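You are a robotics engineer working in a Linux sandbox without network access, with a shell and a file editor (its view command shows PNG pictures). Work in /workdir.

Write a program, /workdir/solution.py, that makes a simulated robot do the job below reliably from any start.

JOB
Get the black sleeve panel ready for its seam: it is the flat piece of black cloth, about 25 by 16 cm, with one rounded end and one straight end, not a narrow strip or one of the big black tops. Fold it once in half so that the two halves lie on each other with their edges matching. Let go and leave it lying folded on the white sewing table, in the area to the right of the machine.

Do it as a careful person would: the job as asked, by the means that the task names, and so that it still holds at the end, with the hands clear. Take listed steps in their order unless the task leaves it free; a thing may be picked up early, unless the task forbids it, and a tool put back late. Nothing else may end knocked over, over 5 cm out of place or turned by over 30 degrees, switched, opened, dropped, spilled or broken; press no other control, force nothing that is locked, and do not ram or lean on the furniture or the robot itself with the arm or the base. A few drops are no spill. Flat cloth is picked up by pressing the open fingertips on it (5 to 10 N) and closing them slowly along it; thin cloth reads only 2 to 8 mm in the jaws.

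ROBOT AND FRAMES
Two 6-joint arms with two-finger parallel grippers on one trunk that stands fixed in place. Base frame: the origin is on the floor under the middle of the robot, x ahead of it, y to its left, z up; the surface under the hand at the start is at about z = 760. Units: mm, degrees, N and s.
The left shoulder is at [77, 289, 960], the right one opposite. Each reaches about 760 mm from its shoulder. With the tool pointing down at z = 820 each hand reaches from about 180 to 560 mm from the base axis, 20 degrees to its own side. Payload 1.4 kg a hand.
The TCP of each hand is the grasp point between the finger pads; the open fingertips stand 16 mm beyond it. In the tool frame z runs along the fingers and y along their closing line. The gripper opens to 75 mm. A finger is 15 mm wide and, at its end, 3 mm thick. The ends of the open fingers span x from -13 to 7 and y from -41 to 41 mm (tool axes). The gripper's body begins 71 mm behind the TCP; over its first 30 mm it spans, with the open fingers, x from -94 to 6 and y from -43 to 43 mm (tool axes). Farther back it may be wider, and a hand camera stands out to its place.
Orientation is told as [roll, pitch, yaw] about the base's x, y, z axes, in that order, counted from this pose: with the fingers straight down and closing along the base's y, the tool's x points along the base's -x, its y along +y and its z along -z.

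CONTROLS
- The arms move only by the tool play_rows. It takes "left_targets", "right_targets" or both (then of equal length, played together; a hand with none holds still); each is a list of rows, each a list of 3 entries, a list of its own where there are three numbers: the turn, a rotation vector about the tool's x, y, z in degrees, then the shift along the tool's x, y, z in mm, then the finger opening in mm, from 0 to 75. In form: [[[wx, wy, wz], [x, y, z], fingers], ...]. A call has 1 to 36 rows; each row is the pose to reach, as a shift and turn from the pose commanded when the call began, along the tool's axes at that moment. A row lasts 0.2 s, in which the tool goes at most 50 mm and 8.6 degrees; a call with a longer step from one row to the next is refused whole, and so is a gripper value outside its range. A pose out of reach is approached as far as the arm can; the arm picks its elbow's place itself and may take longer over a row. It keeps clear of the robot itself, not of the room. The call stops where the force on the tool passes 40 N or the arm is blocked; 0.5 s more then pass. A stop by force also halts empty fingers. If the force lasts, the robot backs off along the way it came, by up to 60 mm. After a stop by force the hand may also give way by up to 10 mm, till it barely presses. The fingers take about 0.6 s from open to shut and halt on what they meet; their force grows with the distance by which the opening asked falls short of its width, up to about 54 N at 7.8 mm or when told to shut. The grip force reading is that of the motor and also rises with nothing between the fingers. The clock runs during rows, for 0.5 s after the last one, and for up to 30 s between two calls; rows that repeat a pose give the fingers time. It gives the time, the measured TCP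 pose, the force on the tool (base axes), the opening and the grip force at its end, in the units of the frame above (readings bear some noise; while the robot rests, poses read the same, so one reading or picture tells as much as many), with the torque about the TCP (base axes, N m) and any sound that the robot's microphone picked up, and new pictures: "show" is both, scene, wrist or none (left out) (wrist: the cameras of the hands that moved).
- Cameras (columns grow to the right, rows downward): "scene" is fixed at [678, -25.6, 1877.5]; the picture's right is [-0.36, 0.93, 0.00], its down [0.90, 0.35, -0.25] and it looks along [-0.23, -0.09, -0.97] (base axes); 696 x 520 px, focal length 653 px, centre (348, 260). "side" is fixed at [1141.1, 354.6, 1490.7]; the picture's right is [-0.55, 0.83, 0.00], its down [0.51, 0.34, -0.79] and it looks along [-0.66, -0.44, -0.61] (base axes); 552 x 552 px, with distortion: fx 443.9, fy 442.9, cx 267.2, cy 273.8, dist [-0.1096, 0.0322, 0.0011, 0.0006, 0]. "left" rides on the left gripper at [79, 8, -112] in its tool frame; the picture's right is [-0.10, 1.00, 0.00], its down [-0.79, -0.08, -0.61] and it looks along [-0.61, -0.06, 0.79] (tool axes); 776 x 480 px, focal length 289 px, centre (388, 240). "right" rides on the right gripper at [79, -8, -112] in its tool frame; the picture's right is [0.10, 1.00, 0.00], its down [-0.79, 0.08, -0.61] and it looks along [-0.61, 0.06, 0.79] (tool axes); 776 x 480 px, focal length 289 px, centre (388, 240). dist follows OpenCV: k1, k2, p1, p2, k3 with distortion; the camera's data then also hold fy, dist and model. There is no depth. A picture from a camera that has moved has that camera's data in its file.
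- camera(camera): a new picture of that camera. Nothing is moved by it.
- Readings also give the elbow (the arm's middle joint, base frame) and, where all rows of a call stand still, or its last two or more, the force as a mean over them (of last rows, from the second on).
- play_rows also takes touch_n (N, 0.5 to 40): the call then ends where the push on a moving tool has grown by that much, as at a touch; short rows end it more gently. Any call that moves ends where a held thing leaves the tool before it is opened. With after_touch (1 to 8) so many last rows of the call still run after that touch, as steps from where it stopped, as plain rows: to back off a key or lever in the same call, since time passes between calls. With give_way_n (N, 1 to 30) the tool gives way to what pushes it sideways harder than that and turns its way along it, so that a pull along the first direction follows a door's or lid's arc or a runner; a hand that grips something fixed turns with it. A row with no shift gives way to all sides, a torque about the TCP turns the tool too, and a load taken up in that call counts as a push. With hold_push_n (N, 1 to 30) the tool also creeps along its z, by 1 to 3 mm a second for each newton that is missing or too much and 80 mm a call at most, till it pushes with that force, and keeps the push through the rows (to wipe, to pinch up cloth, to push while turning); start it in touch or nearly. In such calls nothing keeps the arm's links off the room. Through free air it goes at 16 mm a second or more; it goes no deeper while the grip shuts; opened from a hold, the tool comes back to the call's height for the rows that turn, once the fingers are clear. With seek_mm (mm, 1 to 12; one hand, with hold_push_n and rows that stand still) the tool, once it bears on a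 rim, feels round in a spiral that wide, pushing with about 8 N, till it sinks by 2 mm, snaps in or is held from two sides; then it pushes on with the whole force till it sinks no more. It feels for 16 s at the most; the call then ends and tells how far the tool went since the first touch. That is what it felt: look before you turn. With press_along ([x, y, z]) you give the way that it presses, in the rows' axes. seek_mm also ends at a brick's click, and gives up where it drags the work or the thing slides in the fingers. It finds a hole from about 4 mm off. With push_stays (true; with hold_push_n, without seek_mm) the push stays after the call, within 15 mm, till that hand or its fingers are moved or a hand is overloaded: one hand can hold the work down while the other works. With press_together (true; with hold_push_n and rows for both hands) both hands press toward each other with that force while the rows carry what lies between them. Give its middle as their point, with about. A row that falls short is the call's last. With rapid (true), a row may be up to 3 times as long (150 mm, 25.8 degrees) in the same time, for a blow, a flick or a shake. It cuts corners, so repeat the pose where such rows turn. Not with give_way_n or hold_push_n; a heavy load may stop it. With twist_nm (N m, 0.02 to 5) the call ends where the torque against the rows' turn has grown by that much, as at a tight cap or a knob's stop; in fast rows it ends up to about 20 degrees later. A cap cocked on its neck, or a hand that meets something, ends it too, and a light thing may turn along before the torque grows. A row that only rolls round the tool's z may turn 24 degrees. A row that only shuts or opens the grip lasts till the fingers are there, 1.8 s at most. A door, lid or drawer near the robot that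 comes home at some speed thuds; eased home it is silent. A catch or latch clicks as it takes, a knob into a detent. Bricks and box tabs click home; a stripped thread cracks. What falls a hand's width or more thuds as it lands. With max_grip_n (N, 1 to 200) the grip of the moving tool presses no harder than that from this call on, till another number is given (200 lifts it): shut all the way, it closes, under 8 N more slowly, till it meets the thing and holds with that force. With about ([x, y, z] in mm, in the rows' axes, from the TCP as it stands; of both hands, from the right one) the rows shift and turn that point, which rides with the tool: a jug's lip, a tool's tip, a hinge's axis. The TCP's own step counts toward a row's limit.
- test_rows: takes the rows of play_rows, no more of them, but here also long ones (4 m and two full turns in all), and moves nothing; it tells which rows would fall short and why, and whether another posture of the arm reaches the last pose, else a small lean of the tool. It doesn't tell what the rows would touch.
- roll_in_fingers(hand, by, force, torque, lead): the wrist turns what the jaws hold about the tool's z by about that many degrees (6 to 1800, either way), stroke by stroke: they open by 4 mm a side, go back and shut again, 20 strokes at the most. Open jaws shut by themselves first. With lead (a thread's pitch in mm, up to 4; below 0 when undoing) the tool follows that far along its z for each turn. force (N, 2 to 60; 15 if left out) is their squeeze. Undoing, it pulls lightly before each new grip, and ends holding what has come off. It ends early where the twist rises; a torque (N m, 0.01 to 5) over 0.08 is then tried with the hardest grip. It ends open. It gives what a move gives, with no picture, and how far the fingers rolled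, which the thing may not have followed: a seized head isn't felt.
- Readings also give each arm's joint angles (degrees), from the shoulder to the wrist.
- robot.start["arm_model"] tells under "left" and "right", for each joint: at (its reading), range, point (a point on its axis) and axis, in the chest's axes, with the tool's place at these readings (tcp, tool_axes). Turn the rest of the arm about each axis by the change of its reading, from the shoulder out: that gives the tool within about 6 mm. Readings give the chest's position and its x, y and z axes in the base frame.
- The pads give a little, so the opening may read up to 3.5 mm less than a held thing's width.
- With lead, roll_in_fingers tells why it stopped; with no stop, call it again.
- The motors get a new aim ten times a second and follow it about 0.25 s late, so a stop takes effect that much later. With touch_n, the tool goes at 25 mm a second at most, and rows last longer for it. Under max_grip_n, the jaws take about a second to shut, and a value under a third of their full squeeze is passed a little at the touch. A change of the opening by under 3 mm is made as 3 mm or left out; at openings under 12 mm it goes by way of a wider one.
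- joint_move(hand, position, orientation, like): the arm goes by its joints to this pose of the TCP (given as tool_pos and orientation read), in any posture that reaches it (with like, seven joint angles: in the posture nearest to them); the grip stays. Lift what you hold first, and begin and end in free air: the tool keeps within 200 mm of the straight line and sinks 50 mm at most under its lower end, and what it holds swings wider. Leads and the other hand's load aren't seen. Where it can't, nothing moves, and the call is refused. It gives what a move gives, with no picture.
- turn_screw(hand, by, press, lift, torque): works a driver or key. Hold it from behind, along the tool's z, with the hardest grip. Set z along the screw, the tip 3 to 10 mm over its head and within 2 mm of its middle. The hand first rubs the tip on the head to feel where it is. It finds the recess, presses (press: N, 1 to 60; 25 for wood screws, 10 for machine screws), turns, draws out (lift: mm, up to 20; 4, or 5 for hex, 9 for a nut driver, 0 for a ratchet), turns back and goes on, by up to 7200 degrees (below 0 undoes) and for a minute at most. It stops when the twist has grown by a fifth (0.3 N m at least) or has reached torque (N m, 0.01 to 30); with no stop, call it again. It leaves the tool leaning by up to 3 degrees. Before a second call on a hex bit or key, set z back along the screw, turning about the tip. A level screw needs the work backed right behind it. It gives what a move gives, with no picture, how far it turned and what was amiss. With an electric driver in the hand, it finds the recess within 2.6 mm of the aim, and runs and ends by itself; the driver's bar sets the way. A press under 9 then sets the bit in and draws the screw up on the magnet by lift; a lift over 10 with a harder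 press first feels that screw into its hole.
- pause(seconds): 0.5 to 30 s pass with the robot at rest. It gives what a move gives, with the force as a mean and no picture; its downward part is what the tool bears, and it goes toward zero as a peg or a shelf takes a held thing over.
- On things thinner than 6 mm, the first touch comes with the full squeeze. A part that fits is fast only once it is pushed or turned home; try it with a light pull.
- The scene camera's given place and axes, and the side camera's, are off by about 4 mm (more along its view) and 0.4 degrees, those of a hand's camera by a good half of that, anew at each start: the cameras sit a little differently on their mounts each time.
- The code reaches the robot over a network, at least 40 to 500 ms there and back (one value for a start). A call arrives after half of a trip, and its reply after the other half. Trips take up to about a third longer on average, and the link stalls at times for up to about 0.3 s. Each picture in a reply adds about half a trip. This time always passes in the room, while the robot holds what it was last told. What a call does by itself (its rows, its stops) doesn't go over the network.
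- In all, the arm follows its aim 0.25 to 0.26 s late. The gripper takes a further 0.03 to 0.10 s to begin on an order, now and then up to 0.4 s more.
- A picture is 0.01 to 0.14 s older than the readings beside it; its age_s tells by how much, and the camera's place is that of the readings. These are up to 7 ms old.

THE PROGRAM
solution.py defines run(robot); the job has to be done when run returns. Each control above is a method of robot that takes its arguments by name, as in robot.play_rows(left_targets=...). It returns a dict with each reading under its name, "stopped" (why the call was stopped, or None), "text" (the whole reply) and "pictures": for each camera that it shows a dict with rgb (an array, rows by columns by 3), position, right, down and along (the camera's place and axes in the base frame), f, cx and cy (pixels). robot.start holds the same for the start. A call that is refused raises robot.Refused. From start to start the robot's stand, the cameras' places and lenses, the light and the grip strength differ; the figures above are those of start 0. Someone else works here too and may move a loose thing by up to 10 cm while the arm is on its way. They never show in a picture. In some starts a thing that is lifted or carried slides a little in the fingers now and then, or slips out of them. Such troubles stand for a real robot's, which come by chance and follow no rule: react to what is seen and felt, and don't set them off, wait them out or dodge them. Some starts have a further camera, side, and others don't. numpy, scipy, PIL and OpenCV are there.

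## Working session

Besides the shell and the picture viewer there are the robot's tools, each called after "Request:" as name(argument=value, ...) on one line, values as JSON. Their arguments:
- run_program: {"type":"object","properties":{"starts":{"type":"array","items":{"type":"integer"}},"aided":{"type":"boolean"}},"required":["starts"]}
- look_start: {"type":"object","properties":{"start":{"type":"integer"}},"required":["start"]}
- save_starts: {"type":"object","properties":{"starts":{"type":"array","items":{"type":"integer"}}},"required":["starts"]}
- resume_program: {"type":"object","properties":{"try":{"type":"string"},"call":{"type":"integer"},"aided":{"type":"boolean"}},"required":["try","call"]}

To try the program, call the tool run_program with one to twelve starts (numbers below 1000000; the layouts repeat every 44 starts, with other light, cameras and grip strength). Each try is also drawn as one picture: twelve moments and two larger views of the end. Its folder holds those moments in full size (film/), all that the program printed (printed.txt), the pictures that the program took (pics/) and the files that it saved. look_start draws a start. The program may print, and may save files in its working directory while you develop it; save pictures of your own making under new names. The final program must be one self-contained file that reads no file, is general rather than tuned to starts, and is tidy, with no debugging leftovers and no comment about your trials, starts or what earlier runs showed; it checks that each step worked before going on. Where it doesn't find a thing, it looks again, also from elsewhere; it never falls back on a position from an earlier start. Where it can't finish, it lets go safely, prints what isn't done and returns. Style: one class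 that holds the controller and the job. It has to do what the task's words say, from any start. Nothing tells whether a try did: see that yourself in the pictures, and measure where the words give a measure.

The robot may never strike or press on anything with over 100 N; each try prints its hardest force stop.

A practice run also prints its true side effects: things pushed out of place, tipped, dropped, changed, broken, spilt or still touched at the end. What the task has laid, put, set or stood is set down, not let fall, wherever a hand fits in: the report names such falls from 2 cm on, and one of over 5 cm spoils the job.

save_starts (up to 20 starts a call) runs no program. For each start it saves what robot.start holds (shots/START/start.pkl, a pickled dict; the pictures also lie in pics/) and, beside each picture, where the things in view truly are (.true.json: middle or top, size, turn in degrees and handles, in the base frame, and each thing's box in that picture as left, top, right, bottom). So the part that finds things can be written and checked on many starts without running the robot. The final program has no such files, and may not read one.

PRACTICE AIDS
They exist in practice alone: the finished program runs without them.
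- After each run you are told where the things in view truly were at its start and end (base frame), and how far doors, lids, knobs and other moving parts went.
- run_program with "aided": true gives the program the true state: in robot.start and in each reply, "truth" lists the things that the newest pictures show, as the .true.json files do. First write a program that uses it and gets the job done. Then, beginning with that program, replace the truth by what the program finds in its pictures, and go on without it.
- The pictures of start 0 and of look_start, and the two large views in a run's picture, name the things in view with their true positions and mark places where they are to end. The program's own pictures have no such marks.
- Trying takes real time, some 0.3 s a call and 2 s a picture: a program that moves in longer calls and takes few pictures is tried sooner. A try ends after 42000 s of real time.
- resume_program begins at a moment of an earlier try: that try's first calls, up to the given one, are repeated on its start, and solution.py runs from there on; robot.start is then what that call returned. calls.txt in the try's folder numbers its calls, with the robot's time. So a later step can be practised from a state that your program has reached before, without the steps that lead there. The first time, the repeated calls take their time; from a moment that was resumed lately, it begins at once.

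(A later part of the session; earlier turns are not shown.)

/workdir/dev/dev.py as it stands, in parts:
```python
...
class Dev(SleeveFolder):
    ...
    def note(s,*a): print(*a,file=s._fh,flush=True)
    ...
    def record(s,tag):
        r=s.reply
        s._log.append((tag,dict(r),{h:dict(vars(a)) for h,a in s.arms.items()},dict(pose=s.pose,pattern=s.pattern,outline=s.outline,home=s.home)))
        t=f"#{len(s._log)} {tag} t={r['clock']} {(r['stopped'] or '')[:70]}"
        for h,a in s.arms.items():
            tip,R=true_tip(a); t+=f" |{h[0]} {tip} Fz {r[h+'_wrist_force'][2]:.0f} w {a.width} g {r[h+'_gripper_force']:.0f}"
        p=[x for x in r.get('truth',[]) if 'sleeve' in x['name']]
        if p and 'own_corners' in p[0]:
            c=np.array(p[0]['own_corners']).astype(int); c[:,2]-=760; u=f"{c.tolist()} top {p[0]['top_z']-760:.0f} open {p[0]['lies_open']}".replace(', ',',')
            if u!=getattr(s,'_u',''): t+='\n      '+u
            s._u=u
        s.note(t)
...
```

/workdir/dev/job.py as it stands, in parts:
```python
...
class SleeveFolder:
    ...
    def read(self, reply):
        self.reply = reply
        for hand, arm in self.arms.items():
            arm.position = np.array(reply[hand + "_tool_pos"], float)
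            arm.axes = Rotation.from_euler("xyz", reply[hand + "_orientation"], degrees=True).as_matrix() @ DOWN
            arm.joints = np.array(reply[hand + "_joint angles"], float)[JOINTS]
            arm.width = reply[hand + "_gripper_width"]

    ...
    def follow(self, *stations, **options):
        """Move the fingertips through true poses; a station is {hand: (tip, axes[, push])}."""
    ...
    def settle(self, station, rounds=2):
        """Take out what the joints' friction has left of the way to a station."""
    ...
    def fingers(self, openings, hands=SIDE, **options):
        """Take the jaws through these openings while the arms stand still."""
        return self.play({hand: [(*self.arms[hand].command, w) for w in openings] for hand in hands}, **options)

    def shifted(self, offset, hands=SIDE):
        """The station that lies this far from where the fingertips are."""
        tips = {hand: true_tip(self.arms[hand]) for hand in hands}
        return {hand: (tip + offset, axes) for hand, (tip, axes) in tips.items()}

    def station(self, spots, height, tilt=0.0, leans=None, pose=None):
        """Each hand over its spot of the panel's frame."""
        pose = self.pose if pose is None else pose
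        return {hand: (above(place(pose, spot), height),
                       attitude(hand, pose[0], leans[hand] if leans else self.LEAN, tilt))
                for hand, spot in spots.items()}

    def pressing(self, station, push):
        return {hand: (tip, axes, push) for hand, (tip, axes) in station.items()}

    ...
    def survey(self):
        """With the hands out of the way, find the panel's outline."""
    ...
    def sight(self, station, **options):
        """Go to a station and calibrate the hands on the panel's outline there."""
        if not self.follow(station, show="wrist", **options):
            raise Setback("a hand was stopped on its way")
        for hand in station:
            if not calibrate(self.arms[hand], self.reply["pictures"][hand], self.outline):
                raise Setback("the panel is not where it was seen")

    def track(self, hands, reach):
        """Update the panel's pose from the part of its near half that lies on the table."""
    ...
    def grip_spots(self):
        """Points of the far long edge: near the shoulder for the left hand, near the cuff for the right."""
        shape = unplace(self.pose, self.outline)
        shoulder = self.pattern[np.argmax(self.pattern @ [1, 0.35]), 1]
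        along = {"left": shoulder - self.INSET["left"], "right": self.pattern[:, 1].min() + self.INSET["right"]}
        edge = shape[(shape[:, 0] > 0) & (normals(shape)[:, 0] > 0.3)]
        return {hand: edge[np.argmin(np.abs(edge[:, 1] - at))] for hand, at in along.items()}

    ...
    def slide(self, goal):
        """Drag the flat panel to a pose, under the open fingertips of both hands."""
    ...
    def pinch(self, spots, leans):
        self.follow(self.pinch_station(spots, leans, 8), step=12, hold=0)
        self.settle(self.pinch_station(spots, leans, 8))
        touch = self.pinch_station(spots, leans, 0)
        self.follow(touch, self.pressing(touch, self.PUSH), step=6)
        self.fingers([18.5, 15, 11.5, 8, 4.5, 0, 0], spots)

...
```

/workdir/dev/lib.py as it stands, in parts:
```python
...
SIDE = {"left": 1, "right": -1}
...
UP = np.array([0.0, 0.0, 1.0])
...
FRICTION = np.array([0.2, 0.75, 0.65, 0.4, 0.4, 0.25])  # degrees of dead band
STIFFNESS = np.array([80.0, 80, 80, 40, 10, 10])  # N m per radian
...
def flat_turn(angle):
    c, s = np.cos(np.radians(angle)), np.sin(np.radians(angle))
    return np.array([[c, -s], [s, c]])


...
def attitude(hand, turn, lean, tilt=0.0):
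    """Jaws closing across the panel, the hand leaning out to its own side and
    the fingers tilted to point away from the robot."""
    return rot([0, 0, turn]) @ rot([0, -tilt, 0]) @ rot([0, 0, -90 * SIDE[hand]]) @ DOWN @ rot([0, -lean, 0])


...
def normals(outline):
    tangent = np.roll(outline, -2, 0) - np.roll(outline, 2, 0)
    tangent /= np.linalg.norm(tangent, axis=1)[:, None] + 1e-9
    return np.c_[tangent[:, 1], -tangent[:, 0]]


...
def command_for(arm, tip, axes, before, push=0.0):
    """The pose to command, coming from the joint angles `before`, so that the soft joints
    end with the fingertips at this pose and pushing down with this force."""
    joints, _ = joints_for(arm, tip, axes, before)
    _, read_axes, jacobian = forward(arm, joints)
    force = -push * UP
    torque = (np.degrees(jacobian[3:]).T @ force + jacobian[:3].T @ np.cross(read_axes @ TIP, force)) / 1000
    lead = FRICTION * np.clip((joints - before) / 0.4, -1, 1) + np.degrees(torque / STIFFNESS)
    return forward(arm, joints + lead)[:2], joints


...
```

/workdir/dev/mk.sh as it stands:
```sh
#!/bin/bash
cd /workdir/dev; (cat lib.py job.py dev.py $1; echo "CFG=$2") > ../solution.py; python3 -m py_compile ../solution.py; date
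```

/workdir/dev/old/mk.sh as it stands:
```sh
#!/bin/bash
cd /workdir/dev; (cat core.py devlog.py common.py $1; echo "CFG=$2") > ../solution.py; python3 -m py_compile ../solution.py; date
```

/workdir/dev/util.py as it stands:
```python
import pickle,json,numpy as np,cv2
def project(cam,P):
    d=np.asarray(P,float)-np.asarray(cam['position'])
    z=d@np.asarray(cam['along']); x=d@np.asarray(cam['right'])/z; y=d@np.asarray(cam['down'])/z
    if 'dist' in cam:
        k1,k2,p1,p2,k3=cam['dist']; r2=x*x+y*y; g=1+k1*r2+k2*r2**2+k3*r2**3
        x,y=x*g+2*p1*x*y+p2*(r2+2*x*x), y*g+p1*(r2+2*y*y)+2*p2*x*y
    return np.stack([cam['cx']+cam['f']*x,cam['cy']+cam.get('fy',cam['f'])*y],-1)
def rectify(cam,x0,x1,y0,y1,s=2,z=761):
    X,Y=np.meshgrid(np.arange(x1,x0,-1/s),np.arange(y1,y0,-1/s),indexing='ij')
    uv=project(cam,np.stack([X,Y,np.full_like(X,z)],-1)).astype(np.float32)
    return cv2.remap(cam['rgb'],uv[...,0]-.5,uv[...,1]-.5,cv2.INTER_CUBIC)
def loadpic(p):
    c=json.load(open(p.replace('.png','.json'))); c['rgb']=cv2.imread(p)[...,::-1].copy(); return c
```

View /workdir/dev/m.png

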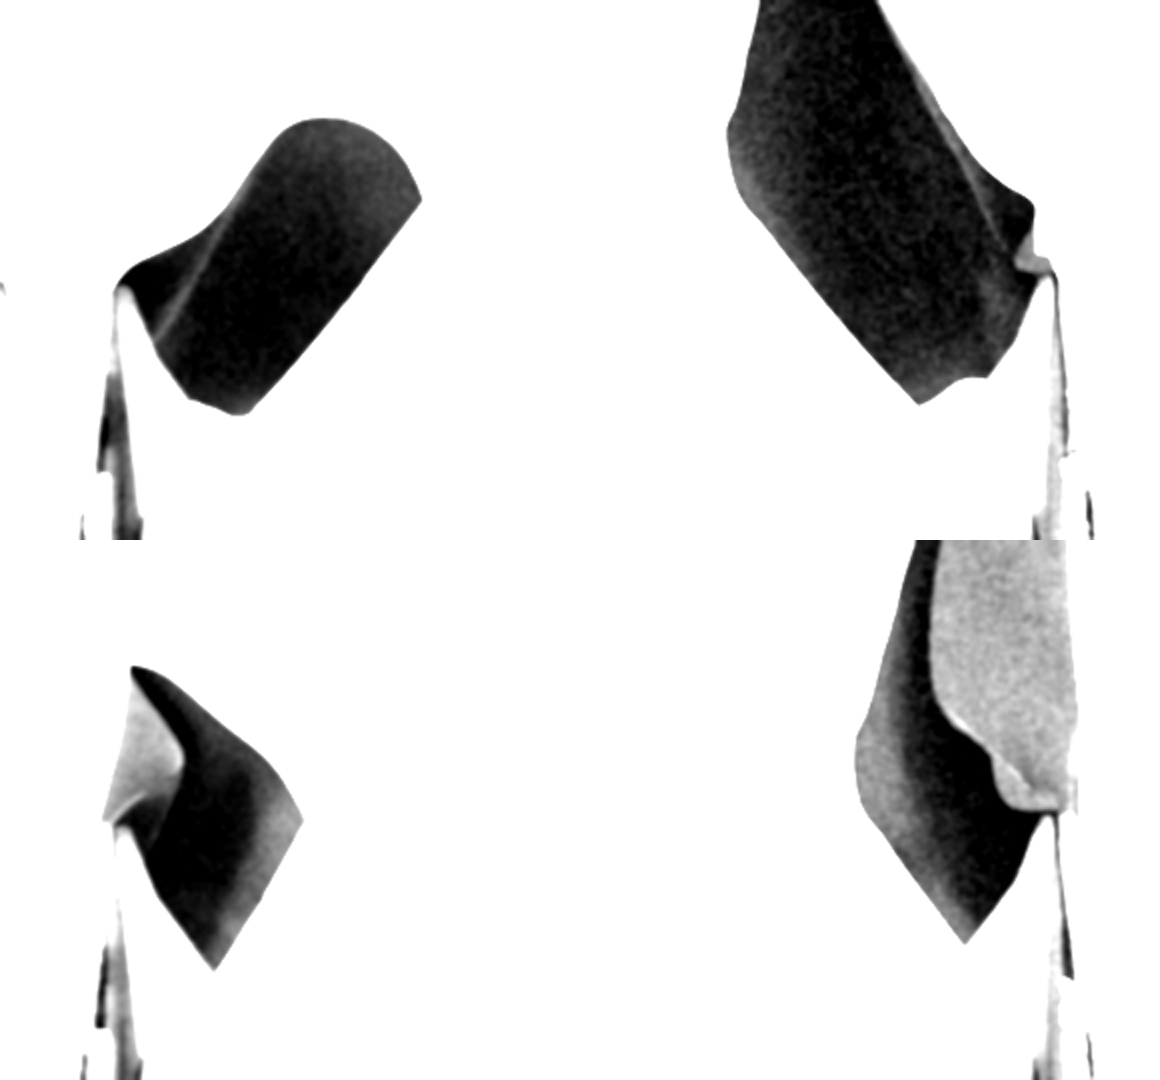

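```bash
cd /workdir/dev; cat > t8.py <<'E'
import pickle,cv2,numpy as np,sys,glob
from util import rectify
o=[]
for run in sys.argv[1:]:
    st,L=pickle.load(open(glob.glob(f'../runs/{run}*')[0]+'/log.pkl','rb'))
    r=[l for l in L if 'scene' in l[1].get('pictures',{})][-1][1]
    c=[t for t in r['truth'] if 'sleeve' in t['name']][0]['centre']
    im=rectify(r['pictures']['scene'],c[0]-105,c[0]+105,c[1]-155,c[1]+155,s=1.6).astype(np.float32)
    im=(255*np.clip(im/np.percentile(im,95),0,1)**.5).astype(np.uint8)[...,::-1].copy(); cv2.putText(im,run,(3,15),0,.5,(0,0,255)); o.append(im)
n=3
while len(o)%n: o.append(o[0]*0)
cv2.imwrite('m.png',np.vstack([np.hstack(o[i:i+n]) for i in range(0,len(o),n)]))
E
python3 t8.py 008_start4 008_start5 008_start6; ls ../runs/008_start6/film
```

```text
00_0s.png
01_3s.png
02_8s.png
03_15s.png
04_22s.png
05_29s.png
06_44s.png
07_53s.png
08_59s.png
09_65s.png
10_71s.png
11_71s.png
```

View /workdir/dev/m.png

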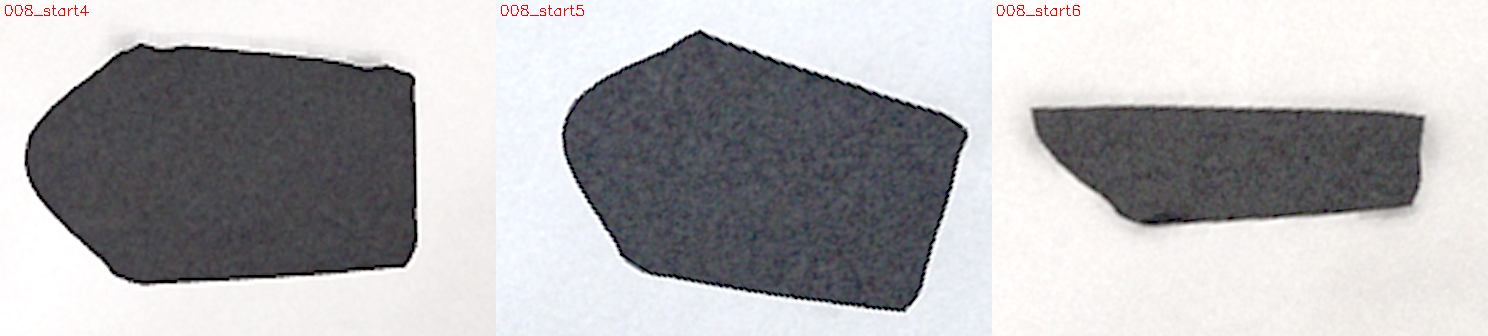

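```bash
cd /workdir/dev; python3 - <<'E'
s=open('lib.py').read()
s=s.replace("""    lead = FRICTION * np.clip((joints - before) / 0.4, -1, 1) + np.degrees(torque / STIFFNESS)
""","""    wind = np.degrees(torque / STIFFNESS)
    lead = wind + FRICTION * np.clip((joints + wind - before) / 0.4, -1, 1)
""")
open('lib.py','w').write(s)
s=open('job.py').read()
s=s.replace("self.fingers([18.5, 15, 11.5, 8, 4.5, 0, 0], spots)","self.fingers([*np.arange(self.DEPTH + self.GAP - 3.5, 3.9, -3.5), 0, 0], spots)")
open('job.py','w').write(s)
E
cat > x2.py <<'E'
def experiment(J):
    J.survey()
    if J.pose[1]>460: J.slide(np.r_[0,430,J.pose[2]]); J.survey()
    spots=J.grip_spots(); leans={h:J.LEAN for h in SIDE}; W=J.DEPTH+J.GAP
    J.sight(J.station({h:[0,s[1]+45*SIDE[h]] for h,s in spots.items()},110),opening=W)
    J.sight(J.station({h:s*[-1,1]+[10,0] for h,s in spots.items()},45))
    J.sight(J.station({h:s-[10,0] for h,s in spots.items()},45))
    P=J.pattern; N=normals(P)
    def edge(sg,u): e=P[(P[:,0]*sg>0)&(N[:,0]*sg>.3)]; return e[np.argmin(abs(e[:,1]-u))]
    ul,ur=spots['left'][1],spots['right'][1]
    trials=[(1,{'left':ul,'right':ur}),(-1,{'left':ul,'right':ur}),(1,{'left':ul-45}),(-1,{'left':ul-45}),(1,{'right':ur+45}),(-1,{'right':ur+45})]
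    for k,(sg,us) in enumerate(trials):
        sp={h:edge(sg,u) for h,u in us.items()}
        if k:
            if k==2: J.follow({'right':(np.array([330,-350,900.]),attitude('right',0,25))})
            if k==4: J.follow({'left':(np.array([330,300,900.]),attitude('left',0,25))})
            J.follow(J.station({h:s*[.6,1] for h,s in sp.items()},50),show='wrist'); J.track(us,999)
        st=lambda z:J.station({h:s+[sg*(J.GAP-J.DEPTH)/2,0] for h,s in sp.items()},z,-J.ROLL*sg)
        J.follow(st(8),step=12,hold=0); J.settle(st(8),1)
        J.follow(st(0),J.pressing(st(0),J.PUSH),step=6); F={h:round(J.reply[h+'_wrist_force'][2]) for h in us}
        J.fingers([*np.arange(W-3.5,3.9,-3.5),0,0],us); w0={h:J.arms[h].width for h in us}
        back=np.r_[-sg*flat_turn(J.pose[0])[:,0],0]
        J.follow(J.shifted(10*UP,us),J.shifted(30*UP+8*back,us),step=6,show='wrist')
        J.note('RESULT',k,' '.join(f"{h[0]} F{F[h]} w {w0[h]} {J.arms[h].width} g{J.reply[h+'_gripper_force']:.0f};" for h in us))
        J.follow(J.shifted(-20*UP-6*back,us),step=8,hold=0); J.fingers([W],us); J.follow(J.shifted(45*UP,us),step=15,hold=0)
E
./mk.sh x2.py "{k:[dict(),dict(DEPTH=22.,GAP=6.),dict(PUSH=11.),dict(DEPTH=30.,GAP=-4.,ROLL=0.)][i%4] for i,k in enumerate([8,9,11,12,14,15,17,18])}"
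```

```text
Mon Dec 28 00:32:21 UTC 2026
```

Request:
run_program(starts=[8,9,11,12,14,15,17,18], aided=true)

```text
start 8: the program ran to its end; ended at 136 s after 58 calls; force stops 0; side effects: none; picture: runs/009_start8/film.png
truly, at the start (base frame, mm): cut sleeve panel middle [430.0, -20.0, 761.0], its own corners [[364.0, -132.0, 761.0], [495.0, -131.0, 761.0], [509.0, 43.0, 761.0], [356.0, 50.0, 761.0]], 100% lying open; sewing table wing top [570.0, -20.0, 760.0], turned -90.0 degrees; feather trim middle [438.0, 280.0, 761.0], its own corners [[420.0, 409.0, 761.0], [420.0, 151.0, 761.0], [450.0, 149.0, 761.0], [450.0, 411.0, 761.0]], 100% lying open; feather trim middle [508.0, 275.0, 761.0], its own corners [[495.0, 401.0, 761.0], [500.0, 148.0, 761.0], [530.0, 152.0, 761.0], [525.0, 399.0, 761.0]], 100% lying open; handwheel middle [515.0, 458.0, 910.0], turned to 0.0 degrees (shut 0.0, open 360.0); lint brush middle [630.0, 207.0, 765.0], turned -82.0 degrees; empty bobbin middle [594.0, 380.0, 768.0], turned -90.0 degrees; bobbin middle [624.0, 346.0, 768.0], turned -90.0 degrees; bobbin tray middle [610.0, 380.0, 767.0], turned -90.0 degrees; empty bobbin middle [594.0, 414.0, 768.0], turned -90.0 degrees; reverse lever middle [431.0, 550.0, 816.0], turned to -0.0 degrees (shut 0.0, open 24.0); bobbin middle [627.0, 410.0, 768.0], turned -90.0 degrees; sewing machine plug middle [776.0, 240.0, 812.0], turned -90.0 degrees; sewing machine cord middle [717.0, 371.0, 769.0]; side table isolator middle [777.0, 131.0, 812.0], turned to 90.0 degrees (shut 0.0, open 90.0)
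truly, at the end (base frame, mm): cut sleeve panel middle [445.0, -48.0, 762.0], its own corners [[408.0, -165.0, 761.0], [527.0, -134.0, 765.0], [502.0, 32.0, 768.0], [358.0, -5.0, 761.0]], 100% lying open; sewing table wing top [570.0, -20.0, 760.0], turned -90.0 degrees; feather trim middle [438.0, 280.0, 761.0], its own corners [[420.0, 409.0, 761.0], [420.0, 151.0, 761.0], [450.0, 149.0, 761.0], [450.0, 411.0, 761.0]], 100% lying open; feather trim middle [508.0, 275.0, 761.0], its own corners [[495.0, 401.0, 761.0], [500.0, 148.0, 761.0], [530.0, 152.0, 761.0], [525.0, 399.0, 761.0]], 100% lying open; handwheel middle [515.0, 458.0, 910.0], turned to 0.0 degrees (shut 0.0, open 360.0); iron cord middle [621.0, -326.0, 769.0]; empty bobbin middle [594.0, 380.0, 768.0], turned -90.0 degrees; empty bobbin middle [594.0, 414.0, 768.0], turned -90.0 degrees; bobbin tray middle [610.0, 380.0, 767.0], turned -90.0 degrees; bobbin middle [624.0, 346.0, 768.0], turned -90.0 degrees; silicone iron rest middle [560.0, -420.0, 764.0], turned -90.0 degrees; iron middle [560.0, -420.0, 845.0], turned 0.0 degrees; iron heat dial middle [575.0, -420.0, 848.0], turned to 0.0 degrees (shut 0.0, open 270.0); bobbin middle [627.0, 410.0, 768.0], turned -90.0 degrees; lint brush middle [630.0, 207.0, 765.0], turned -82.0 degrees; thread cone middle [790.0, -75.0, 817.0], turned -90.0 degrees
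truly, parts that move: handwheel turns from 0 (shut) to 360 (open) degrees: 0 at the start, 0 to 0 on the way, 0 at the end; reverse lever turns from 0 (shut) to 24 (open) degrees: -0 at the start, -0 to -0 on the way, -0 at the end; side table isolator turns from 0 (shut) to 90 (open) degrees: 90 at the start, 90 to 90 on the way, 90 at the end; iron heat dial turns from 0 (shut) to 270 (open) degrees: 0 at the start, 0 to 0 on the way, 0 at the end

start 9: the program ran to its end; ended at 143 s after 59 calls; force stops 0; side effects: none; picture: runs/009_start9/film.png
truly, at the start (base frame, mm): cut sleeve panel middle [430.0, -70.0, 761.0], its own corners [[364.0, -182.0, 761.0], [495.0, -181.0, 761.0], [509.0, -7.0, 761.0], [356.0, 0.0, 761.0]], 100% lying open; sewing table wing top [570.0, -70.0, 760.0], turned -90.0 degrees; feather trim middle [438.0, 230.0, 761.0], its own corners [[420.0, 359.0, 761.0], [420.0, 101.0, 761.0], [450.0, 99.0, 761.0], [450.0, 361.0, 761.0]], 100% lying open; feather trim middle [508.0, 225.0, 761.0], its own corners [[495.0, 351.0, 761.0], [500.0, 98.0, 761.0], [530.0, 102.0, 761.0], [525.0, 349.0, 761.0]], 100% lying open; iron cord middle [621.0, -376.0, 769.0]; iron heat dial middle [575.0, -470.0, 848.0], turned to 0.0 degrees (shut 0.0, open 270.0); iron middle [560.0, -470.0, 845.0], turned 0.0 degrees; silicone iron rest middle [560.0, -470.0, 764.0], turned -90.0 degrees; lint brush middle [630.0, 157.0, 765.0], turned -82.0 degrees; handwheel middle [515.0, 408.0, 910.0], turned to 0.0 degrees (shut 0.0, open 360.0); empty bobbin middle [594.0, 330.0, 768.0], turned -90.0 degrees; bobbin middle [624.0, 296.0, 768.0], turned -90.0 degrees; bobbin tray middle [610.0, 330.0, 767.0], turned -90.0 degrees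; thread cone middle [790.0, -125.0, 817.0], turned -90.0 degrees; mug middle [795.0, -230.0, 807.0], turned 110.0 degrees; empty bobbin middle [594.0, 364.0, 768.0], turned -90.0 degrees
truly, at the end (base frame, mm): cut sleeve panel middle [430.0, -92.0, 762.0], its own corners [[394.0, -211.0, 761.0], [510.0, -181.0, 763.0], [485.0, -16.0, 761.0], [344.0, -45.0, 761.0]], 100% lying open; sewing table wing top [570.0, -70.0, 760.0], turned -90.0 degrees; feather trim middle [438.0, 230.0, 761.0], its own corners [[420.0, 359.0, 761.0], [420.0, 101.0, 761.0], [450.0, 99.0, 761.0], [450.0, 361.0, 761.0]], 100% lying open; handwheel middle [515.0, 408.0, 910.0], turned to 0.0 degrees (shut 0.0, open 360.0); feather trim middle [508.0, 225.0, 761.0], its own corners [[495.0, 351.0, 761.0], [500.0, 98.0, 761.0], [530.0, 102.0, 761.0], [525.0, 349.0, 761.0]], 100% lying open; bobbin winder latch middle [520.0, 520.0, 993.0], turned to 0.0 degrees (shut 0.0, open 26.0); empty bobbin middle [594.0, 330.0, 768.0], turned -90.0 degrees; iron cord middle [621.0, -376.0, 769.0]; empty bobbin middle [594.0, 364.0, 768.0], turned -90.0 degrees; bobbin tray middle [610.0, 330.0, 767.0], turned -90.0 degrees; bobbin middle [624.0, 296.0, 768.0], turned -90.0 degrees; bobbin middle [627.0, 360.0, 768.0], turned -90.0 degrees; silicone iron rest middle [560.0, -470.0, 764.0], turned -90.0 degrees; iron heat dial middle [575.0, -470.0, 848.0], turned to 0.0 degrees (shut 0.0, open 270.0); iron middle [560.0, -470.0, 845.0], turned 0.0 degrees; lint brush middle [630.0, 157.0, 765.0], turned -82.0 degrees
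truly, parts that move: iron heat dial turns from 0 (shut) to 270 (open) degrees: 0 at the start, 0 to 0 on the way, 0 at the end; handwheel turns from 0 (shut) to 360 (open) degrees: 0 at the start, 0 to 0 on the way, 0 at the end; bobbin winder latch turns from 0 (shut) to 26 (open) degrees: 0 at the start, 0 to 0 on the way, 0 at the end; side table isolator turns from 0 (shut) to 90 (open) degrees: 90 at the start, 90 to 90 on the way, 90 at the end

start 11: the program ran to its end; ended at 145 s after 58 calls; force stops 0; side effects: none; picture: runs/009_start11/film.png
truly, at the start (base frame, mm): cut sleeve panel middle [430.0, -20.0, 761.0], its own corners [[364.0, -132.0, 761.0], [495.0, -131.0, 761.0], [509.0, 43.0, 761.0], [356.0, 50.0, 761.0]], 100% lying open; sewing table wing top [570.0, -20.0, 760.0], turned -90.0 degrees; feather trim middle [438.0, 280.0, 761.0], its own corners [[420.0, 409.0, 761.0], [420.0, 151.0, 761.0], [450.0, 149.0, 761.0], [450.0, 411.0, 761.0]], 100% lying open; feather trim middle [508.0, 275.0, 761.0], its own corners [[495.0, 401.0, 761.0], [500.0, 148.0, 761.0], [530.0, 152.0, 761.0], [525.0, 399.0, 761.0]], 100% lying open; iron cord middle [621.0, -326.0, 769.0]; iron heat dial middle [575.0, -420.0, 848.0], turned to 0.0 degrees (shut 0.0, open 270.0); iron middle [560.0, -420.0, 845.0], turned 0.0 degrees; silicone iron rest middle [560.0, -420.0, 764.0], turned -90.0 degrees; handwheel middle [515.0, 458.0, 910.0], turned to 0.0 degrees (shut 0.0, open 360.0); lint brush middle [630.0, 207.0, 765.0], turned -82.0 degrees; power switch middle [451.0, 542.0, 936.0], turned to 14.0 degrees (shut -14.0, open 14.0); empty bobbin middle [594.0, 380.0, 768.0], turned -90.0 degrees; bobbin middle [624.0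, 346.0, 768.0], turned -90.0 degrees; bobbin tray middle [610.0, 380.0, 767.0], turned -90.0 degrees; thread cone middle [790.0, -75.0, 817.0], turned -90.0 degrees; empty bobbin middle [594.0, 414.0, 768.0], turned -90.0 degrees
truly, at the end (base frame, mm): cut sleeve panel middle [419.0, -14.0, 761.0], its own corners [[356.0, -123.0, 765.0], [481.0, -120.0, 761.0], [495.0, 47.0, 764.0], [345.0, 52.0, 761.0]], 100% lying open; sewing table wing top [570.0, -20.0, 760.0], turned -90.0 degrees; feather trim middle [438.0, 280.0, 761.0], its own corners [[420.0, 409.0, 761.0], [420.0, 151.0, 761.0], [450.0, 149.0, 761.0], [450.0, 411.0, 761.0]], 100% lying open; feather trim middle [508.0, 275.0, 761.0], its own corners [[495.0, 401.0, 761.0], [500.0, 148.0, 761.0], [530.0, 152.0, 761.0], [525.0, 399.0, 761.0]], 100% lying open; handwheel middle [515.0, 458.0, 910.0], turned to 0.0 degrees (shut 0.0, open 360.0); power switch middle [451.0, 542.0, 936.0], turned to 14.0 degrees (shut -14.0, open 14.0); reverse lever middle [431.0, 550.0, 816.0], turned to -0.0 degrees (shut 0.0, open 24.0); stitch length dial middle [453.0, 570.0, 858.0], turned to 0.0 degrees (shut -90.0, open 90.0); needle lamp button middle [452.0, 576.0, 936.0], slid to -0.0 (shut 0.0, open 3.0); empty bobbin middle [594.0, 380.0, 768.0], turned -90.0 degrees; empty bobbin middle [594.0, 414.0, 768.0], turned -90.0 degrees; sew button middle [452.0, 605.0, 936.0], slid to -0.0 (shut 0.0, open 3.0); bobbin tray middle [610.0, 380.0, 767.0], turned -90.0 degrees; bobbin middle [624.0, 346.0, 768.0], turned -90.0 degrees; bobbin middle [627.0, 410.0, 768.0], turned -90.0 degrees; lint brush middle [630.0, 207.0, 765.0], turned -82.0 degrees
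truly, parts that move: iron heat dial turns from 0 (shut) to 270 (open) degrees: 0 at the start, 0 to 0 on the way, 0 at the end; handwheel turns from 0 (shut) to 360 (open) degrees: 0 at the start, 0 to 0 on the way, 0 at the end; power switch turns from -14 (shut) to 14 (open) degrees: 14 at the start, 14 to 14 on the way, 14 at the end; needle lamp button slides from 0 (shut) to 3 (open) mm: -0 at the start, -0 to -0 on the way, -0 at the end; reverse lever turns from 0 (shut) to 24 (open) degrees: -0 at the start, -0 to -0 on the way, -0 at the end; stitch length dial turns from -90 (shut) to 90 (open) degrees: 0 at the start, 0 to 0 on the way, 0 at the end; sew button slides from 0 (shut) to 3 (open) mm: -0 at the start, -0 to -0 on the way, -0 at the end; side table isolator turns from 0 (shut) to 90 (open) degrees: 90 at the start, 90 to 90 on the way, 90 at the end

start 12: the program ran to its end; ended at 123 s after 57 calls; force stops 0; side effects: none; picture: runs/009_start12/film.png
truly, at the start (base frame, mm): cut sleeve panel middle [430.0, -70.0, 761.0], its own corners [[364.0, -182.0, 761.0], [495.0, -181.0, 761.0], [509.0, -7.0, 761.0], [356.0, 0.0, 761.0]], 100% lying open; sewing table wing top [570.0, -70.0, 760.0], turned -90.0 degrees; feather trim middle [438.0, 230.0, 761.0], its own corners [[420.0, 359.0, 761.0], [420.0, 101.0, 761.0], [450.0, 99.0, 761.0], [450.0, 361.0, 761.0]], 100% lying open; feather trim middle [508.0, 225.0, 761.0], its own corners [[495.0, 351.0, 761.0], [500.0, 98.0, 761.0], [530.0, 102.0, 761.0], [525.0, 349.0, 761.0]], 100% lying open; handwheel middle [515.0, 408.0, 910.0], turned to 0.0 degrees (shut 0.0, open 360.0); lint brush middle [630.0, 157.0, 765.0], turned -82.0 degrees; empty bobbin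 middle [594.0, 330.0, 768.0], turned -90.0 degrees; bobbin middle [624.0, 296.0, 768.0], turned -90.0 degrees; bobbin tray middle [610.0, 330.0, 767.0], turned -90.0 degrees; empty bobbin middle [594.0, 364.0, 768.0], turned -90.0 degrees; bobbin middle [627.0, 360.0, 768.0], turned -90.0 degrees; sewing machine plug middle [776.0, 190.0, 812.0], turned -90.0 degrees; sewing machine cord middle [717.0, 321.0, 769.0]; side table isolator middle [777.0, 81.0, 812.0], turned to 90.0 degrees (shut 0.0, open 90.0)
truly, at the end (base frame, mm): cut sleeve panel middle [449.0, -95.0, 762.0], its own corners [[384.0, -195.0, 761.0], [504.0, -202.0, 761.0], [522.0, -32.0, 761.0], [377.0, -34.0, 769.0]], 97% lying open; sewing table wing top [570.0, -70.0, 760.0], turned -90.0 degrees; feather trim middle [438.0, 230.0, 761.0], its own corners [[420.0, 359.0, 761.0], [420.0, 101.0, 761.0], [450.0, 99.0, 761.0], [450.0, 361.0, 761.0]], 100% lying open; handwheel middle [515.0, 408.0, 910.0], turned to 0.0 degrees (shut 0.0, open 360.0); feather trim middle [508.0, 225.0, 761.0], its own corners [[495.0, 351.0, 761.0], [500.0, 98.0, 761.0], [530.0, 102.0, 761.0], [525.0, 349.0, 761.0]], 100% lying open; empty bobbin middle [594.0, 330.0, 768.0], turned -90.0 degrees; empty bobbin middle [594.0, 364.0, 768.0], turned -90.0 degrees; iron cord middle [621.0, -376.0, 769.0]; bobbin tray middle [610.0, 330.0, 767.0], turned -90.0 degrees; bobbin middle [624.0, 296.0, 768.0], turned -90.0 degrees; bobbin middle [627.0, 360.0, 768.0], turned -90.0 degrees; lint brush middle [630.0, 157.0, 765.0], turned -82.0 degrees; silicone iron rest middle [560.0, -470.0, 764.0], turned -90.0 degrees; iron heat dial middle [575.0, -470.0, 848.0], turned to 0.0 degrees (shut 0.0, open 270.0); iron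 middle [560.0, -470.0, 845.0], turned 0.0 degrees; thread cone middle [790.0, -125.0, 817.0], turned -90.0 degrees
truly, parts that move: handwheel turns from 0 (shut) to 360 (open) degrees: 0 at the start, 0 to 0 on the way, 0 at the end; side table isolator turns from 0 (shut) to 90 (open) degrees: 90 at the start, 90 to 90 on the way, 90 at the end; iron heat dial turns from 0 (shut) to 270 (open) degrees: 0 at the start, 0 to 0 on the way, 0 at the end

start 14: the program ran to its end; ended at 143 s after 58 calls; force stops 0; side effects: none; picture: runs/009_start14/film.png
truly, at the start (base frame, mm): cut sleeve panel middle [430.0, -20.0, 761.0], its own corners [[364.0, -132.0, 761.0], [495.0, -131.0, 761.0], [509.0, 43.0, 761.0], [356.0, 50.0, 761.0]], 100% lying open; sewing table wing top [570.0, -20.0, 760.0], turned -90.0 degrees; feather trim middle [438.0, 280.0, 761.0], its own corners [[420.0, 409.0, 761.0], [420.0, 151.0, 761.0], [450.0, 149.0, 761.0], [450.0, 411.0, 761.0]], 100% lying open; feather trim middle [508.0, 275.0, 761.0], its own corners [[495.0, 401.0, 761.0], [500.0, 148.0, 761.0], [530.0, 152.0, 761.0], [525.0, 399.0, 761.0]], 100% lying open; handwheel middle [515.0, 458.0, 910.0], turned to 0.0 degrees (shut 0.0, open 360.0); lint brush middle [630.0, 207.0, 765.0], turned -82.0 degrees; iron heat dial middle [575.0, -420.0, 848.0], turned to 0.0 degrees (shut 0.0, open 270.0); iron cord middle [621.0, -326.0, 769.0]; empty bobbin middle [594.0, 380.0, 768.0], turned -90.0 degrees; bobbin middle [624.0, 346.0, 768.0], turned -90.0 degrees; iron middle [560.0, -420.0, 845.0], turned 0.0 degrees
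truly, at the end (base frame, mm): cut sleeve panel middle [413.0, -10.0, 762.0], its own corners [[379.0, -130.0, 766.0], [500.0, -96.0, 761.0], [471.0, 69.0, 765.0], [326.0, 34.0, 761.0]], 100% lying open; sewing table wing top [570.0, -20.0, 760.0], turned -90.0 degrees; feather trim middle [438.0, 280.0, 761.0], its own corners [[420.0, 409.0, 761.0], [420.0, 151.0, 761.0], [450.0, 149.0, 761.0], [450.0, 411.0, 761.0]], 100% lying open; feather trim middle [508.0, 275.0, 761.0], its own corners [[495.0, 401.0, 761.0], [500.0, 148.0, 761.0], [530.0, 152.0, 761.0], [525.0, 399.0, 761.0]], 100% lying open; handwheel middle [515.0, 458.0, 910.0], turned to 0.0 degrees (shut 0.0, open 360.0); reverse lever middle [431.0, 550.0, 816.0], turned to -0.0 degrees (shut 0.0, open 24.0); empty bobbin middle [594.0, 380.0, 768.0], turned -90.0 degrees; empty bobbin middle [594.0, 414.0, 768.0], turned -90.0 degrees; bobbin tray middle [610.0, 380.0, 767.0], turned -90.0 degrees; bobbin middle [624.0, 346.0, 768.0], turned -90.0 degrees; iron cord middle [621.0, -326.0, 769.0]; bobbin middle [627.0, 410.0, 768.0], turned -90.0 degrees; lint brush middle [630.0, 207.0, 765.0], turned -82.0 degrees; silicone iron rest middle [560.0, -420.0, 764.0], turned -90.0 degrees; iron heat dial middle [575.0, -420.0, 848.0], turned to 0.0 degrees (shut 0.0, open 270.0); iron middle [560.0, -420.0, 845.0], turned 0.0 degrees
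truly, parts that move: handwheel turns from 0 (shut) to 360 (open) degrees: 0 at the start, 0 to 0 on the way, 0 at the end; iron heat dial turns from 0 (shut) to 270 (open) degrees: 0 at the start, 0 to 0 on the way, 0 at the end; reverse lever turns from 0 (shut) to 24 (open) degrees: -0 at the start, -0 to -0 on the way, -0 at the end; side table isolator turns from 0 (shut) to 90 (open) degrees: 90 at the start, 90 to 90 on the way, 90 at the end

start 15: the program ran to its end; ended at 134 s after 59 calls; force stops 0; side effects: none; picture: runs/009_start15/film.png
truly, at the start (base frame, mm): cut sleeve panel middle [430.0, -70.0, 761.0], its own corners [[364.0, -182.0, 761.0], [495.0, -181.0, 761.0], [509.0, -7.0, 761.0], [356.0, 1.0, 761.0]], 100% lying open; sewing table wing top [570.0, -70.0, 760.0], turned -90.0 degrees; feather trim middle [438.0, 230.0, 761.0], its own corners [[420.0, 359.0, 761.0], [420.0, 101.0, 761.0], [450.0, 99.0, 761.0], [450.0, 361.0, 761.0]], 100% lying open; iron heat dial middle [575.0, -470.0, 848.0], turned to 0.0 degrees (shut 0.0, open 270.0); iron cord middle [621.0, -376.0, 769.0]; iron middle [560.0, -470.0, 845.0], turned 0.0 degrees; silicone iron rest middle [560.0, -470.0, 764.0], turned -90.0 degrees; feather trim middle [508.0, 225.0, 761.0], its own corners [[495.0, 351.0, 761.0], [500.0, 98.0, 761.0], [530.0, 102.0, 761.0], [525.0, 349.0, 761.0]], 100% lying open; handwheel middle [515.0, 408.0, 910.0], turned to 0.0 degrees (shut 0.0, open 360.0); lint brush middle [630.0, 157.0, 765.0], turned -82.0 degrees
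truly, at the end (base frame, mm): cut sleeve panel middle [415.0, -73.0, 762.0], its own corners [[385.0, -190.0, 762.0], [499.0, -157.0, 761.0], [463.0, 8.0, 761.0], [329.0, -38.0, 761.0]], 96% lying open; sewing table wing top [570.0, -70.0, 760.0], turned -90.0 degrees; feather trim middle [438.0, 230.0, 761.0], its own corners [[420.0, 359.0, 761.0], [420.0, 101.0, 761.0], [450.0, 99.0, 761.0], [450.0, 361.0, 761.0]], 100% lying open; handwheel middle [515.0, 408.0, 910.0], turned to 0.0 degrees (shut 0.0, open 360.0); reverse lever middle [431.0, 500.0, 816.0], turned to -0.0 degrees (shut 0.0, open 24.0); feather trim middle [508.0, 225.0, 761.0], its own corners [[495.0, 351.0, 761.0], [500.0, 98.0, 761.0], [530.0, 102.0, 761.0], [525.0, 349.0, 761.0]], 100% lying open; bobbin winder latch middle [519.0, 520.0, 993.0], turned to 0.0 degrees (shut 0.0, open 26.0); empty bobbin middle [594.0, 330.0, 768.0], turned -90.0 degrees; empty bobbin middle [594.0, 364.0, 768.0], turned -90.0 degrees; winder spindle middle [515.0, 550.0, 985.0], turned to 0.0 degrees (shut 0.0, open 360.0); bobbin tray middle [610.0, 330.0, 767.0], turned -90.0 degrees; bobbin middle [624.0, 296.0, 768.0], turned -90.0 degrees; iron cord middle [621.0, -376.0, 769.0]; bobbin middle [627.0, 360.0, 768.0], turned -90.0 degrees; lint brush middle [630.0, 157.0, 765.0], turned -82.0 degrees; silicone iron rest middle [560.0, -470.0, 764.0], turned -90.0 degrees
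truly, parts that move: iron heat dial turns from 0 (shut) to 270 (open) degrees: 0 at the start, 0 to 0 on the way, 0 at the end; handwheel turns from 0 (shut) to 360 (open) degrees: 0 at the start, 0 to 0 on the way, 0 at the end; reverse lever turns from 0 (shut) to 24 (open) degrees: -0 at the start, -0 to -0 on the way, -0 at the end; stitch length dial turns from -90 (shut) to 90 (open) degrees: 0 at the start, 0 to 0 on the way, 0 at the end; bobbin winder latch turns from 0 (shut) to 26 (open) degrees: 0 at the start, 0 to 0 on the way, 0 at the end; winder spindle turns from 0 (shut) to 360 (open) degrees: 0 at the start, 0 to 0 on the way, 0 at the end; pre-tension knob turns from 0 (shut) to 180 (open) degrees: 90 at the start, 90 to 90 on the way, 90 at the end; side table isolator turns from 0 (shut) to 90 (open) degrees: 90 at the start, 90 to 90 on the way, 90 at the end

start 17: the program ran to its end; ended at 128 s after 58 calls; force stops 0; side effects: none; picture: runs/009_start17/film.png
truly, at the start (base frame, mm): cut sleeve panel middle [430.0, -20.0, 761.0], its own corners [[364.0, -132.0, 761.0], [495.0, -131.0, 761.0], [509.0, 43.0, 761.0], [356.0, 50.0, 761.0]], 100% lying open; sewing table wing top [570.0, -20.0, 760.0], turned -90.0 degrees; feather trim middle [438.0, 280.0, 761.0], its own corners [[420.0, 409.0, 761.0], [420.0, 151.0, 761.0], [450.0, 149.0, 761.0], [450.0, 411.0, 761.0]], 100% lying open; feather trim middle [508.0, 275.0, 761.0], its own corners [[495.0, 401.0, 761.0], [500.0, 148.0, 761.0], [530.0, 152.0, 761.0], [525.0, 399.0, 761.0]], 100% lying open; lint brush middle [630.0, 207.0, 765.0], turned -82.0 degrees; handwheel middle [515.0, 458.0, 910.0], turned to 0.0 degrees (shut 0.0, open 360.0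); iron cord middle [621.0, -326.0, 769.0]; empty bobbin middle [594.0, 380.0, 768.0], turned -90.0 degrees; iron heat dial middle [575.0, -420.0, 848.0], turned to 0.0 degrees (shut 0.0, open 270.0); bobbin middle [624.0, 346.0, 768.0], turned -90.0 degrees; bobbin tray middle [610.0, 380.0, 767.0], turned -90.0 degrees; iron middle [560.0, -420.0, 845.0], turned 0.0 degrees; silicone iron rest middle [560.0, -420.0, 764.0], turned -90.0 degrees; empty bobbin middle [594.0, 414.0, 768.0], turned -90.0 degrees; power switch middle [451.0, 542.0, 936.0], turned to 14.0 degrees (shut -14.0, open 14.0); bobbin middle [627.0, 410.0, 768.0], turned -90.0 degrees
truly, at the end (base frame, mm): cut sleeve panel middle [441.0, -26.0, 761.0], its own corners [[421.0, -151.0, 761.0], [532.0, -101.0, 763.0], [491.0, 56.0, 763.0], [349.0, 12.0, 763.0]], 100% lying open; sewing table wing top [570.0, -20.0, 760.0], turned -90.0 degrees; feather trim middle [438.0, 280.0, 761.0], its own corners [[420.0, 409.0, 761.0], [420.0, 151.0, 761.0], [450.0, 149.0, 761.0], [450.0, 411.0, 761.0]], 100% lying open; feather trim middle [508.0, 275.0, 761.0], its own corners [[495.0, 401.0, 761.0], [500.0, 148.0, 761.0], [530.0, 152.0, 761.0], [525.0, 399.0, 761.0]], 100% lying open; handwheel middle [515.0, 458.0, 910.0], turned to 0.0 degrees (shut 0.0, open 360.0); power switch middle [451.0, 542.0, 936.0], turned to 14.0 degrees (shut -14.0, open 14.0); reverse lever middle [431.0, 550.0, 816.0], turned to -0.0 degrees (shut 0.0, open 24.0); stitch length dial middle [453.0, 570.0, 858.0], turned to 0.0 degrees (shut -90.0, open 90.0); needle lamp button middle [452.0, 576.0, 936.0], slid to -0.0 (shut 0.0, open 3.0); empty bobbin middle [594.0, 380.0, 768.0], turned -90.0 degrees; sew button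 middle [452.0, 605.0, 936.0], slid to -0.0 (shut 0.0, open 3.0); empty bobbin middle [594.0, 414.0, 768.0], turned -90.0 degrees; bobbin tray middle [610.0, 380.0, 767.0], turned -90.0 degrees; bobbin middle [624.0, 346.0, 768.0], turned -90.0 degrees; bobbin winder latch middle [520.0, 570.0, 993.0], turned to 0.0 degrees (shut 0.0, open 26.0); iron cord middle [621.0, -326.0, 769.0]
truly, parts that move: handwheel turns from 0 (shut) to 360 (open) degrees: 0 at the start, 0 to 0 on the way, 0 at the end; iron heat dial turns from 0 (shut) to 270 (open) degrees: 0 at the start, 0 to 0 on the way, 0 at the end; power switch turns from -14 (shut) to 14 (open) degrees: 14 at the start, 14 to 14 on the way, 14 at the end; reverse lever turns from 0 (shut) to 24 (open) degrees: -0 at the start, -0 to -0 on the way, -0 at the end; needle lamp button slides from 0 (shut) to 3 (open) mm: -0 at the start, -0 to -0 on the way, -0 at the end; stitch length dial turns from -90 (shut) to 90 (open) degrees: 0 at the start, 0 to 0 on the way, 0 at the end; sew button slides from 0 (shut) to 3 (open) mm: -0 at the start, -0 to -0 on the way, -0 at the end; bobbin winder latch turns from 0 (shut) to 26 (open) degrees: 0 at the start, 0 to 0 on the way, 0 at the end

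start 18: the program ran to its end; ended at 129 s after 59 calls; force stops 0; side effects: none; picture: runs/009_start18/film.png
truly, at the start (base frame, mm): cut sleeve panel middle [430.0, -70.0, 761.0], its own corners [[364.0, -182.0, 761.0], [495.0, -181.0, 761.0], [509.0, -7.0, 761.0], [356.0, 0.0, 761.0]], 100% lying open; sewing table wing top [570.0, -70.0, 760.0], turned -90.0 degrees; feather trim middle [438.0, 230.0, 761.0], its own corners [[420.0, 359.0, 761.0], [420.0, 101.0, 761.0], [450.0, 99.0, 761.0], [450.0, 361.0, 761.0]], 100% lying open; feather trim middle [508.0, 225.0, 761.0], its own corners [[495.0, 351.0, 761.0], [500.0, 98.0, 761.0], [530.0, 102.0, 761.0], [525.0, 349.0, 761.0]], 100% lying open; iron cord middle [621.0, -376.0, 769.0]; iron heat dial middle [575.0, -470.0, 848.0], turned to 0.0 degrees (shut 0.0, open 270.0); iron middle [560.0, -470.0, 845.0], turned 0.0 degrees; silicone iron rest middle [560.0, -470.0, 764.0], turned -90.0 degrees; lint brush middle [630.0, 157.0, 765.0], turned -82.0 degrees; handwheel middle [515.0, 408.0, 910.0], turned to 0.0 degrees (shut 0.0, open 360.0); empty bobbin middle [594.0, 330.0, 768.0], turned -90.0 degrees; bobbin middle [624.0, 296.0, 768.0], turned -90.0 degrees; thread cone middle [790.0, -125.0, 817.0], turned -90.0 degrees; bobbin tray middle [610.0, 330.0, 767.0], turned -90.0 degrees; mug middle [795.0, -230.0, 807.0], turned 110.0 degrees; empty bobbin middle [594.0, 364.0, 768.0], turned -90.0 degrees
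truly, at the end (base frame, mm): cut sleeve panel middle [430.0, -88.0, 762.0], its own corners [[369.0, -188.0, 761.0], [491.0, -192.0, 761.0], [504.0, -24.0, 763.0], [354.0, -28.0, 761.0]], 97% lying open; sewing table wing top [570.0, -70.0, 760.0], turned -90.0 degrees; feather trim middle [438.0, 230.0, 761.0], its own corners [[420.0, 359.0, 761.0], [420.0, 101.0, 761.0], [450.0, 99.0, 761.0], [450.0, 361.0, 761.0]], 100% lying open; handwheel middle [515.0, 408.0, 910.0], turned to 0.0 degrees (shut 0.0, open 360.0); feather trim middle [508.0, 225.0, 761.0], its own corners [[495.0, 351.0, 761.0], [500.0, 98.0, 761.0], [530.0, 102.0, 761.0], [525.0, 349.0, 761.0]], 100% lying open; bobbin winder latch middle [520.0, 520.0, 993.0], turned to 0.0 degrees (shut 0.0, open 26.0); empty bobbin middle [594.0, 330.0, 768.0], turned -90.0 degrees; empty bobbin middle [594.0, 364.0, 768.0], turned -90.0 degrees; bobbin tray middle [610.0, 330.0, 767.0], turned -90.0 degrees; winder spindle middle [515.0, 550.0, 985.0], turned to 0.0 degrees (shut 0.0, open 360.0); bobbin middle [624.0, 296.0, 768.0], turned -90.0 degrees; iron cord middle [621.0, -376.0, 769.0]; bobbin middle [627.0, 360.0, 768.0], turned -90.0 degrees; lint brush middle [630.0, 157.0, 765.0], turned -82.0 degrees; silicone iron rest middle [560.0, -470.0, 764.0], turned -90.0 degrees; iron middle [560.0, -470.0, 845.0], turned 0.0 degrees
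truly, parts that move: iron heat dial turns from 0 (shut) to 270 (open) degrees: 0 at the start, 0 to 0 on the way, 0 at the end; handwheel turns from 0 (shut) to 360 (open) degrees: 0 at the start, 0 to 0 on the way, 0 at the end; bobbin winder latch turns from 0 (shut) to 26 (open) degrees: 0 at the start, 0 to 0 on the way, 0 at the end; winder spindle turns from 0 (shut) to 360 (open) degrees: 0 at the start, 0 to 0 on the way, 0 at the end; pre-tension knob turns from 0 (shut) to 180 (open) degrees: 90 at the start, 90 to 90 on the way, 90 at the end; side table isolator turns from 0 (shut) to 90 (open) degrees: 90 at the start, 90 to 90 on the way, 90 at the end
```

```bash
cd /workdir/runs; for k in 8 14 9 15 11 17 12 18; do echo "== $k: $(grep RESULT 009_start$k/notes.txt | sed 's/RESULT//' | tr '\n' '|')"; grep -h -E "stopped|False|Trace" 009_start$k/notes.txt | cut -c1-100; done
```

```text
== 8:  0 l F9 w 1.4 1.4 g55; r F11 w 1.1 1.1 g56;| 1 l F8 w 10.4 0.0 g38; r F14 w 11.0 0.0 g42;| 2 l F10 w 1.4 1.6 g42;| 3 l F10 w 1.6 1.6 g55;| 4 r F11 w 1.6 1.6 g21;| 5 r F14 w 11.7 1.6 g55;|
#16 experiment.fingers t=40.0 stopped in row 3 (left hand): the held thing left the tool; the comman
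#26 experiment.fingers t=61.7 stopped in row 5 (left hand): the held thing left the tool; the comman
  track False [  6.5 419.    2.3] n 60 share 0.35 rms 1.69
#54 experiment.fingers t=128.1 stopped in row 3 (right hand): the held thing left the tool; the comm
== 14:  0 l F9 w 1.8 1.8 g57; r F10 w 1.4 1.4 g57;| 1 l F12 w 0.0 0.0 g8; r F12 w 5.8 1.4 g56;| 2 l F10 w 1.8 1.8 g34;| 3 l F12 w 1.4 1.4 g57;| 4 r F6 w 0.0 0.0 g44;| 5 r F9 w 1.4 1.4 g57;|
#18 experiment t=49.1 stopped in row 11 (left hand): the held thing left the tool; the comma |l [384
== 9:  0 l F7 w 1.7 1.7 g54; r F10 w 2.0 1.7 g35;| 1 l F9 w 0.0 0.0 g27; r F13 w 8.7 0.0 g26;| 2 l F8 w 5.5 2.0 g54;| 3 l F9 w 1.7 1.7 g54;| 4 r F10 w 1.7 1.7 g54;| 5 r F11 w 1.7 1.7 g54;|
#18 experiment t=53.2 stopped in row 9 (right hand): the held thing left the tool; the comma |l [366
  track False None
== 15:  0 l F10 w 1.9 1.9 g49; r F10 w 1.6 1.6 g59;| 1 l F12 w 7.4 1.6 g38; r F12 w 6.5 0.0 g41;| 2 l F10 w 5.3 1.9 g59;| 3 l F13 w 1.6 1.6 g46;| 4 r F11 w 1.9 1.9 g59;| 5 r F14 w 1.6 1.6 g56;|
#17 experiment.fingers t=40.8 stopped in row 6 (left hand): the held thing left the tool; the comman
  track False [ 15.  433.9 -71.3] n 121 share 0.54 rms 2.20
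== 11:  0 l F14 w 1.8 1.8 g29; r F15 w 2.0 2.0 g11;| 1 l F17 w 0.0 0.0 g41; r F19 w 1.6 1.3 g54;| 2 l F15 w 6.6 1.6 g53;| 3 l F16 w 1.0 0.0 g42;| 4 r F12 w 0.0 0.0 g41;| 5 r F24 w 2.3 1.8 g4;|
#17 experiment t=50.2 stopped in row 14 (left hand): the held thing left the tool; the comma |l [370
#36 experiment t=95.9 stopped in row 16 (left hand): the held thing left the tool; the comma |l [375
== 17:  0 l F13 w 1.6 1.6 g17; r F14 w 1.9 1.6 g15;| 1 l F17 w 4.8 0.0 g44; r F14 w 3.8 0.0 g44;| 2 l F14 w 3.5 1.9 g12;| 3 l F16 w 1.6 1.6 g56;| 4 r F14 w 11.2 1.9 g18;| 5 r F24 w 0.0 0.0 g44;|
#16 experiment.fingers t=39.6 stopped in row 5 (right hand): the held thing left the tool; the comma
#45 experiment.fingers t=106.0 stopped in row 3 (right hand): the held thing left the tool; the comm
  track False None
== 12:  0 l F10 w 1.7 1.7 g52; r F9 w 1.7 1.5 g52;| 1 l F9 w 1.7 1.7 g52; r F10 w 1.4 1.4 g52;| 2 l F10 w 1.5 1.5 g52;| 3 l F10 w 0.0 0.0 g40;| 4 r F9 w 1.9 1.9 g52;| 5 r F10 w 2.0 2.0 g27;|
  track False [  0.2 440.3 -56.9] n 84 share 0.48 rms 1.15
  track False None
  track False [ -3.4 451.8 -77.2] n 119 share 0.51 rms 1.74
== 18:  0 l F9 w 1.8 1.8 g50; r F9 w 1.8 1.8 g50;| 1 l F10 w 14.3 0.0 g36; r F10 w 13.8 0.0 g39;| 2 l F10 w 1.8 1.8 g29;| 3 l F12 w 1.8 1.8 g50;| 4 r F9 w 2.1 2.1 g31;| 5 r F11 w 2.1 2.1 g25;|
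#17 experiment.fingers t=39.2 stopped in row 3 (left hand): the held thing left the tool; the comman
```

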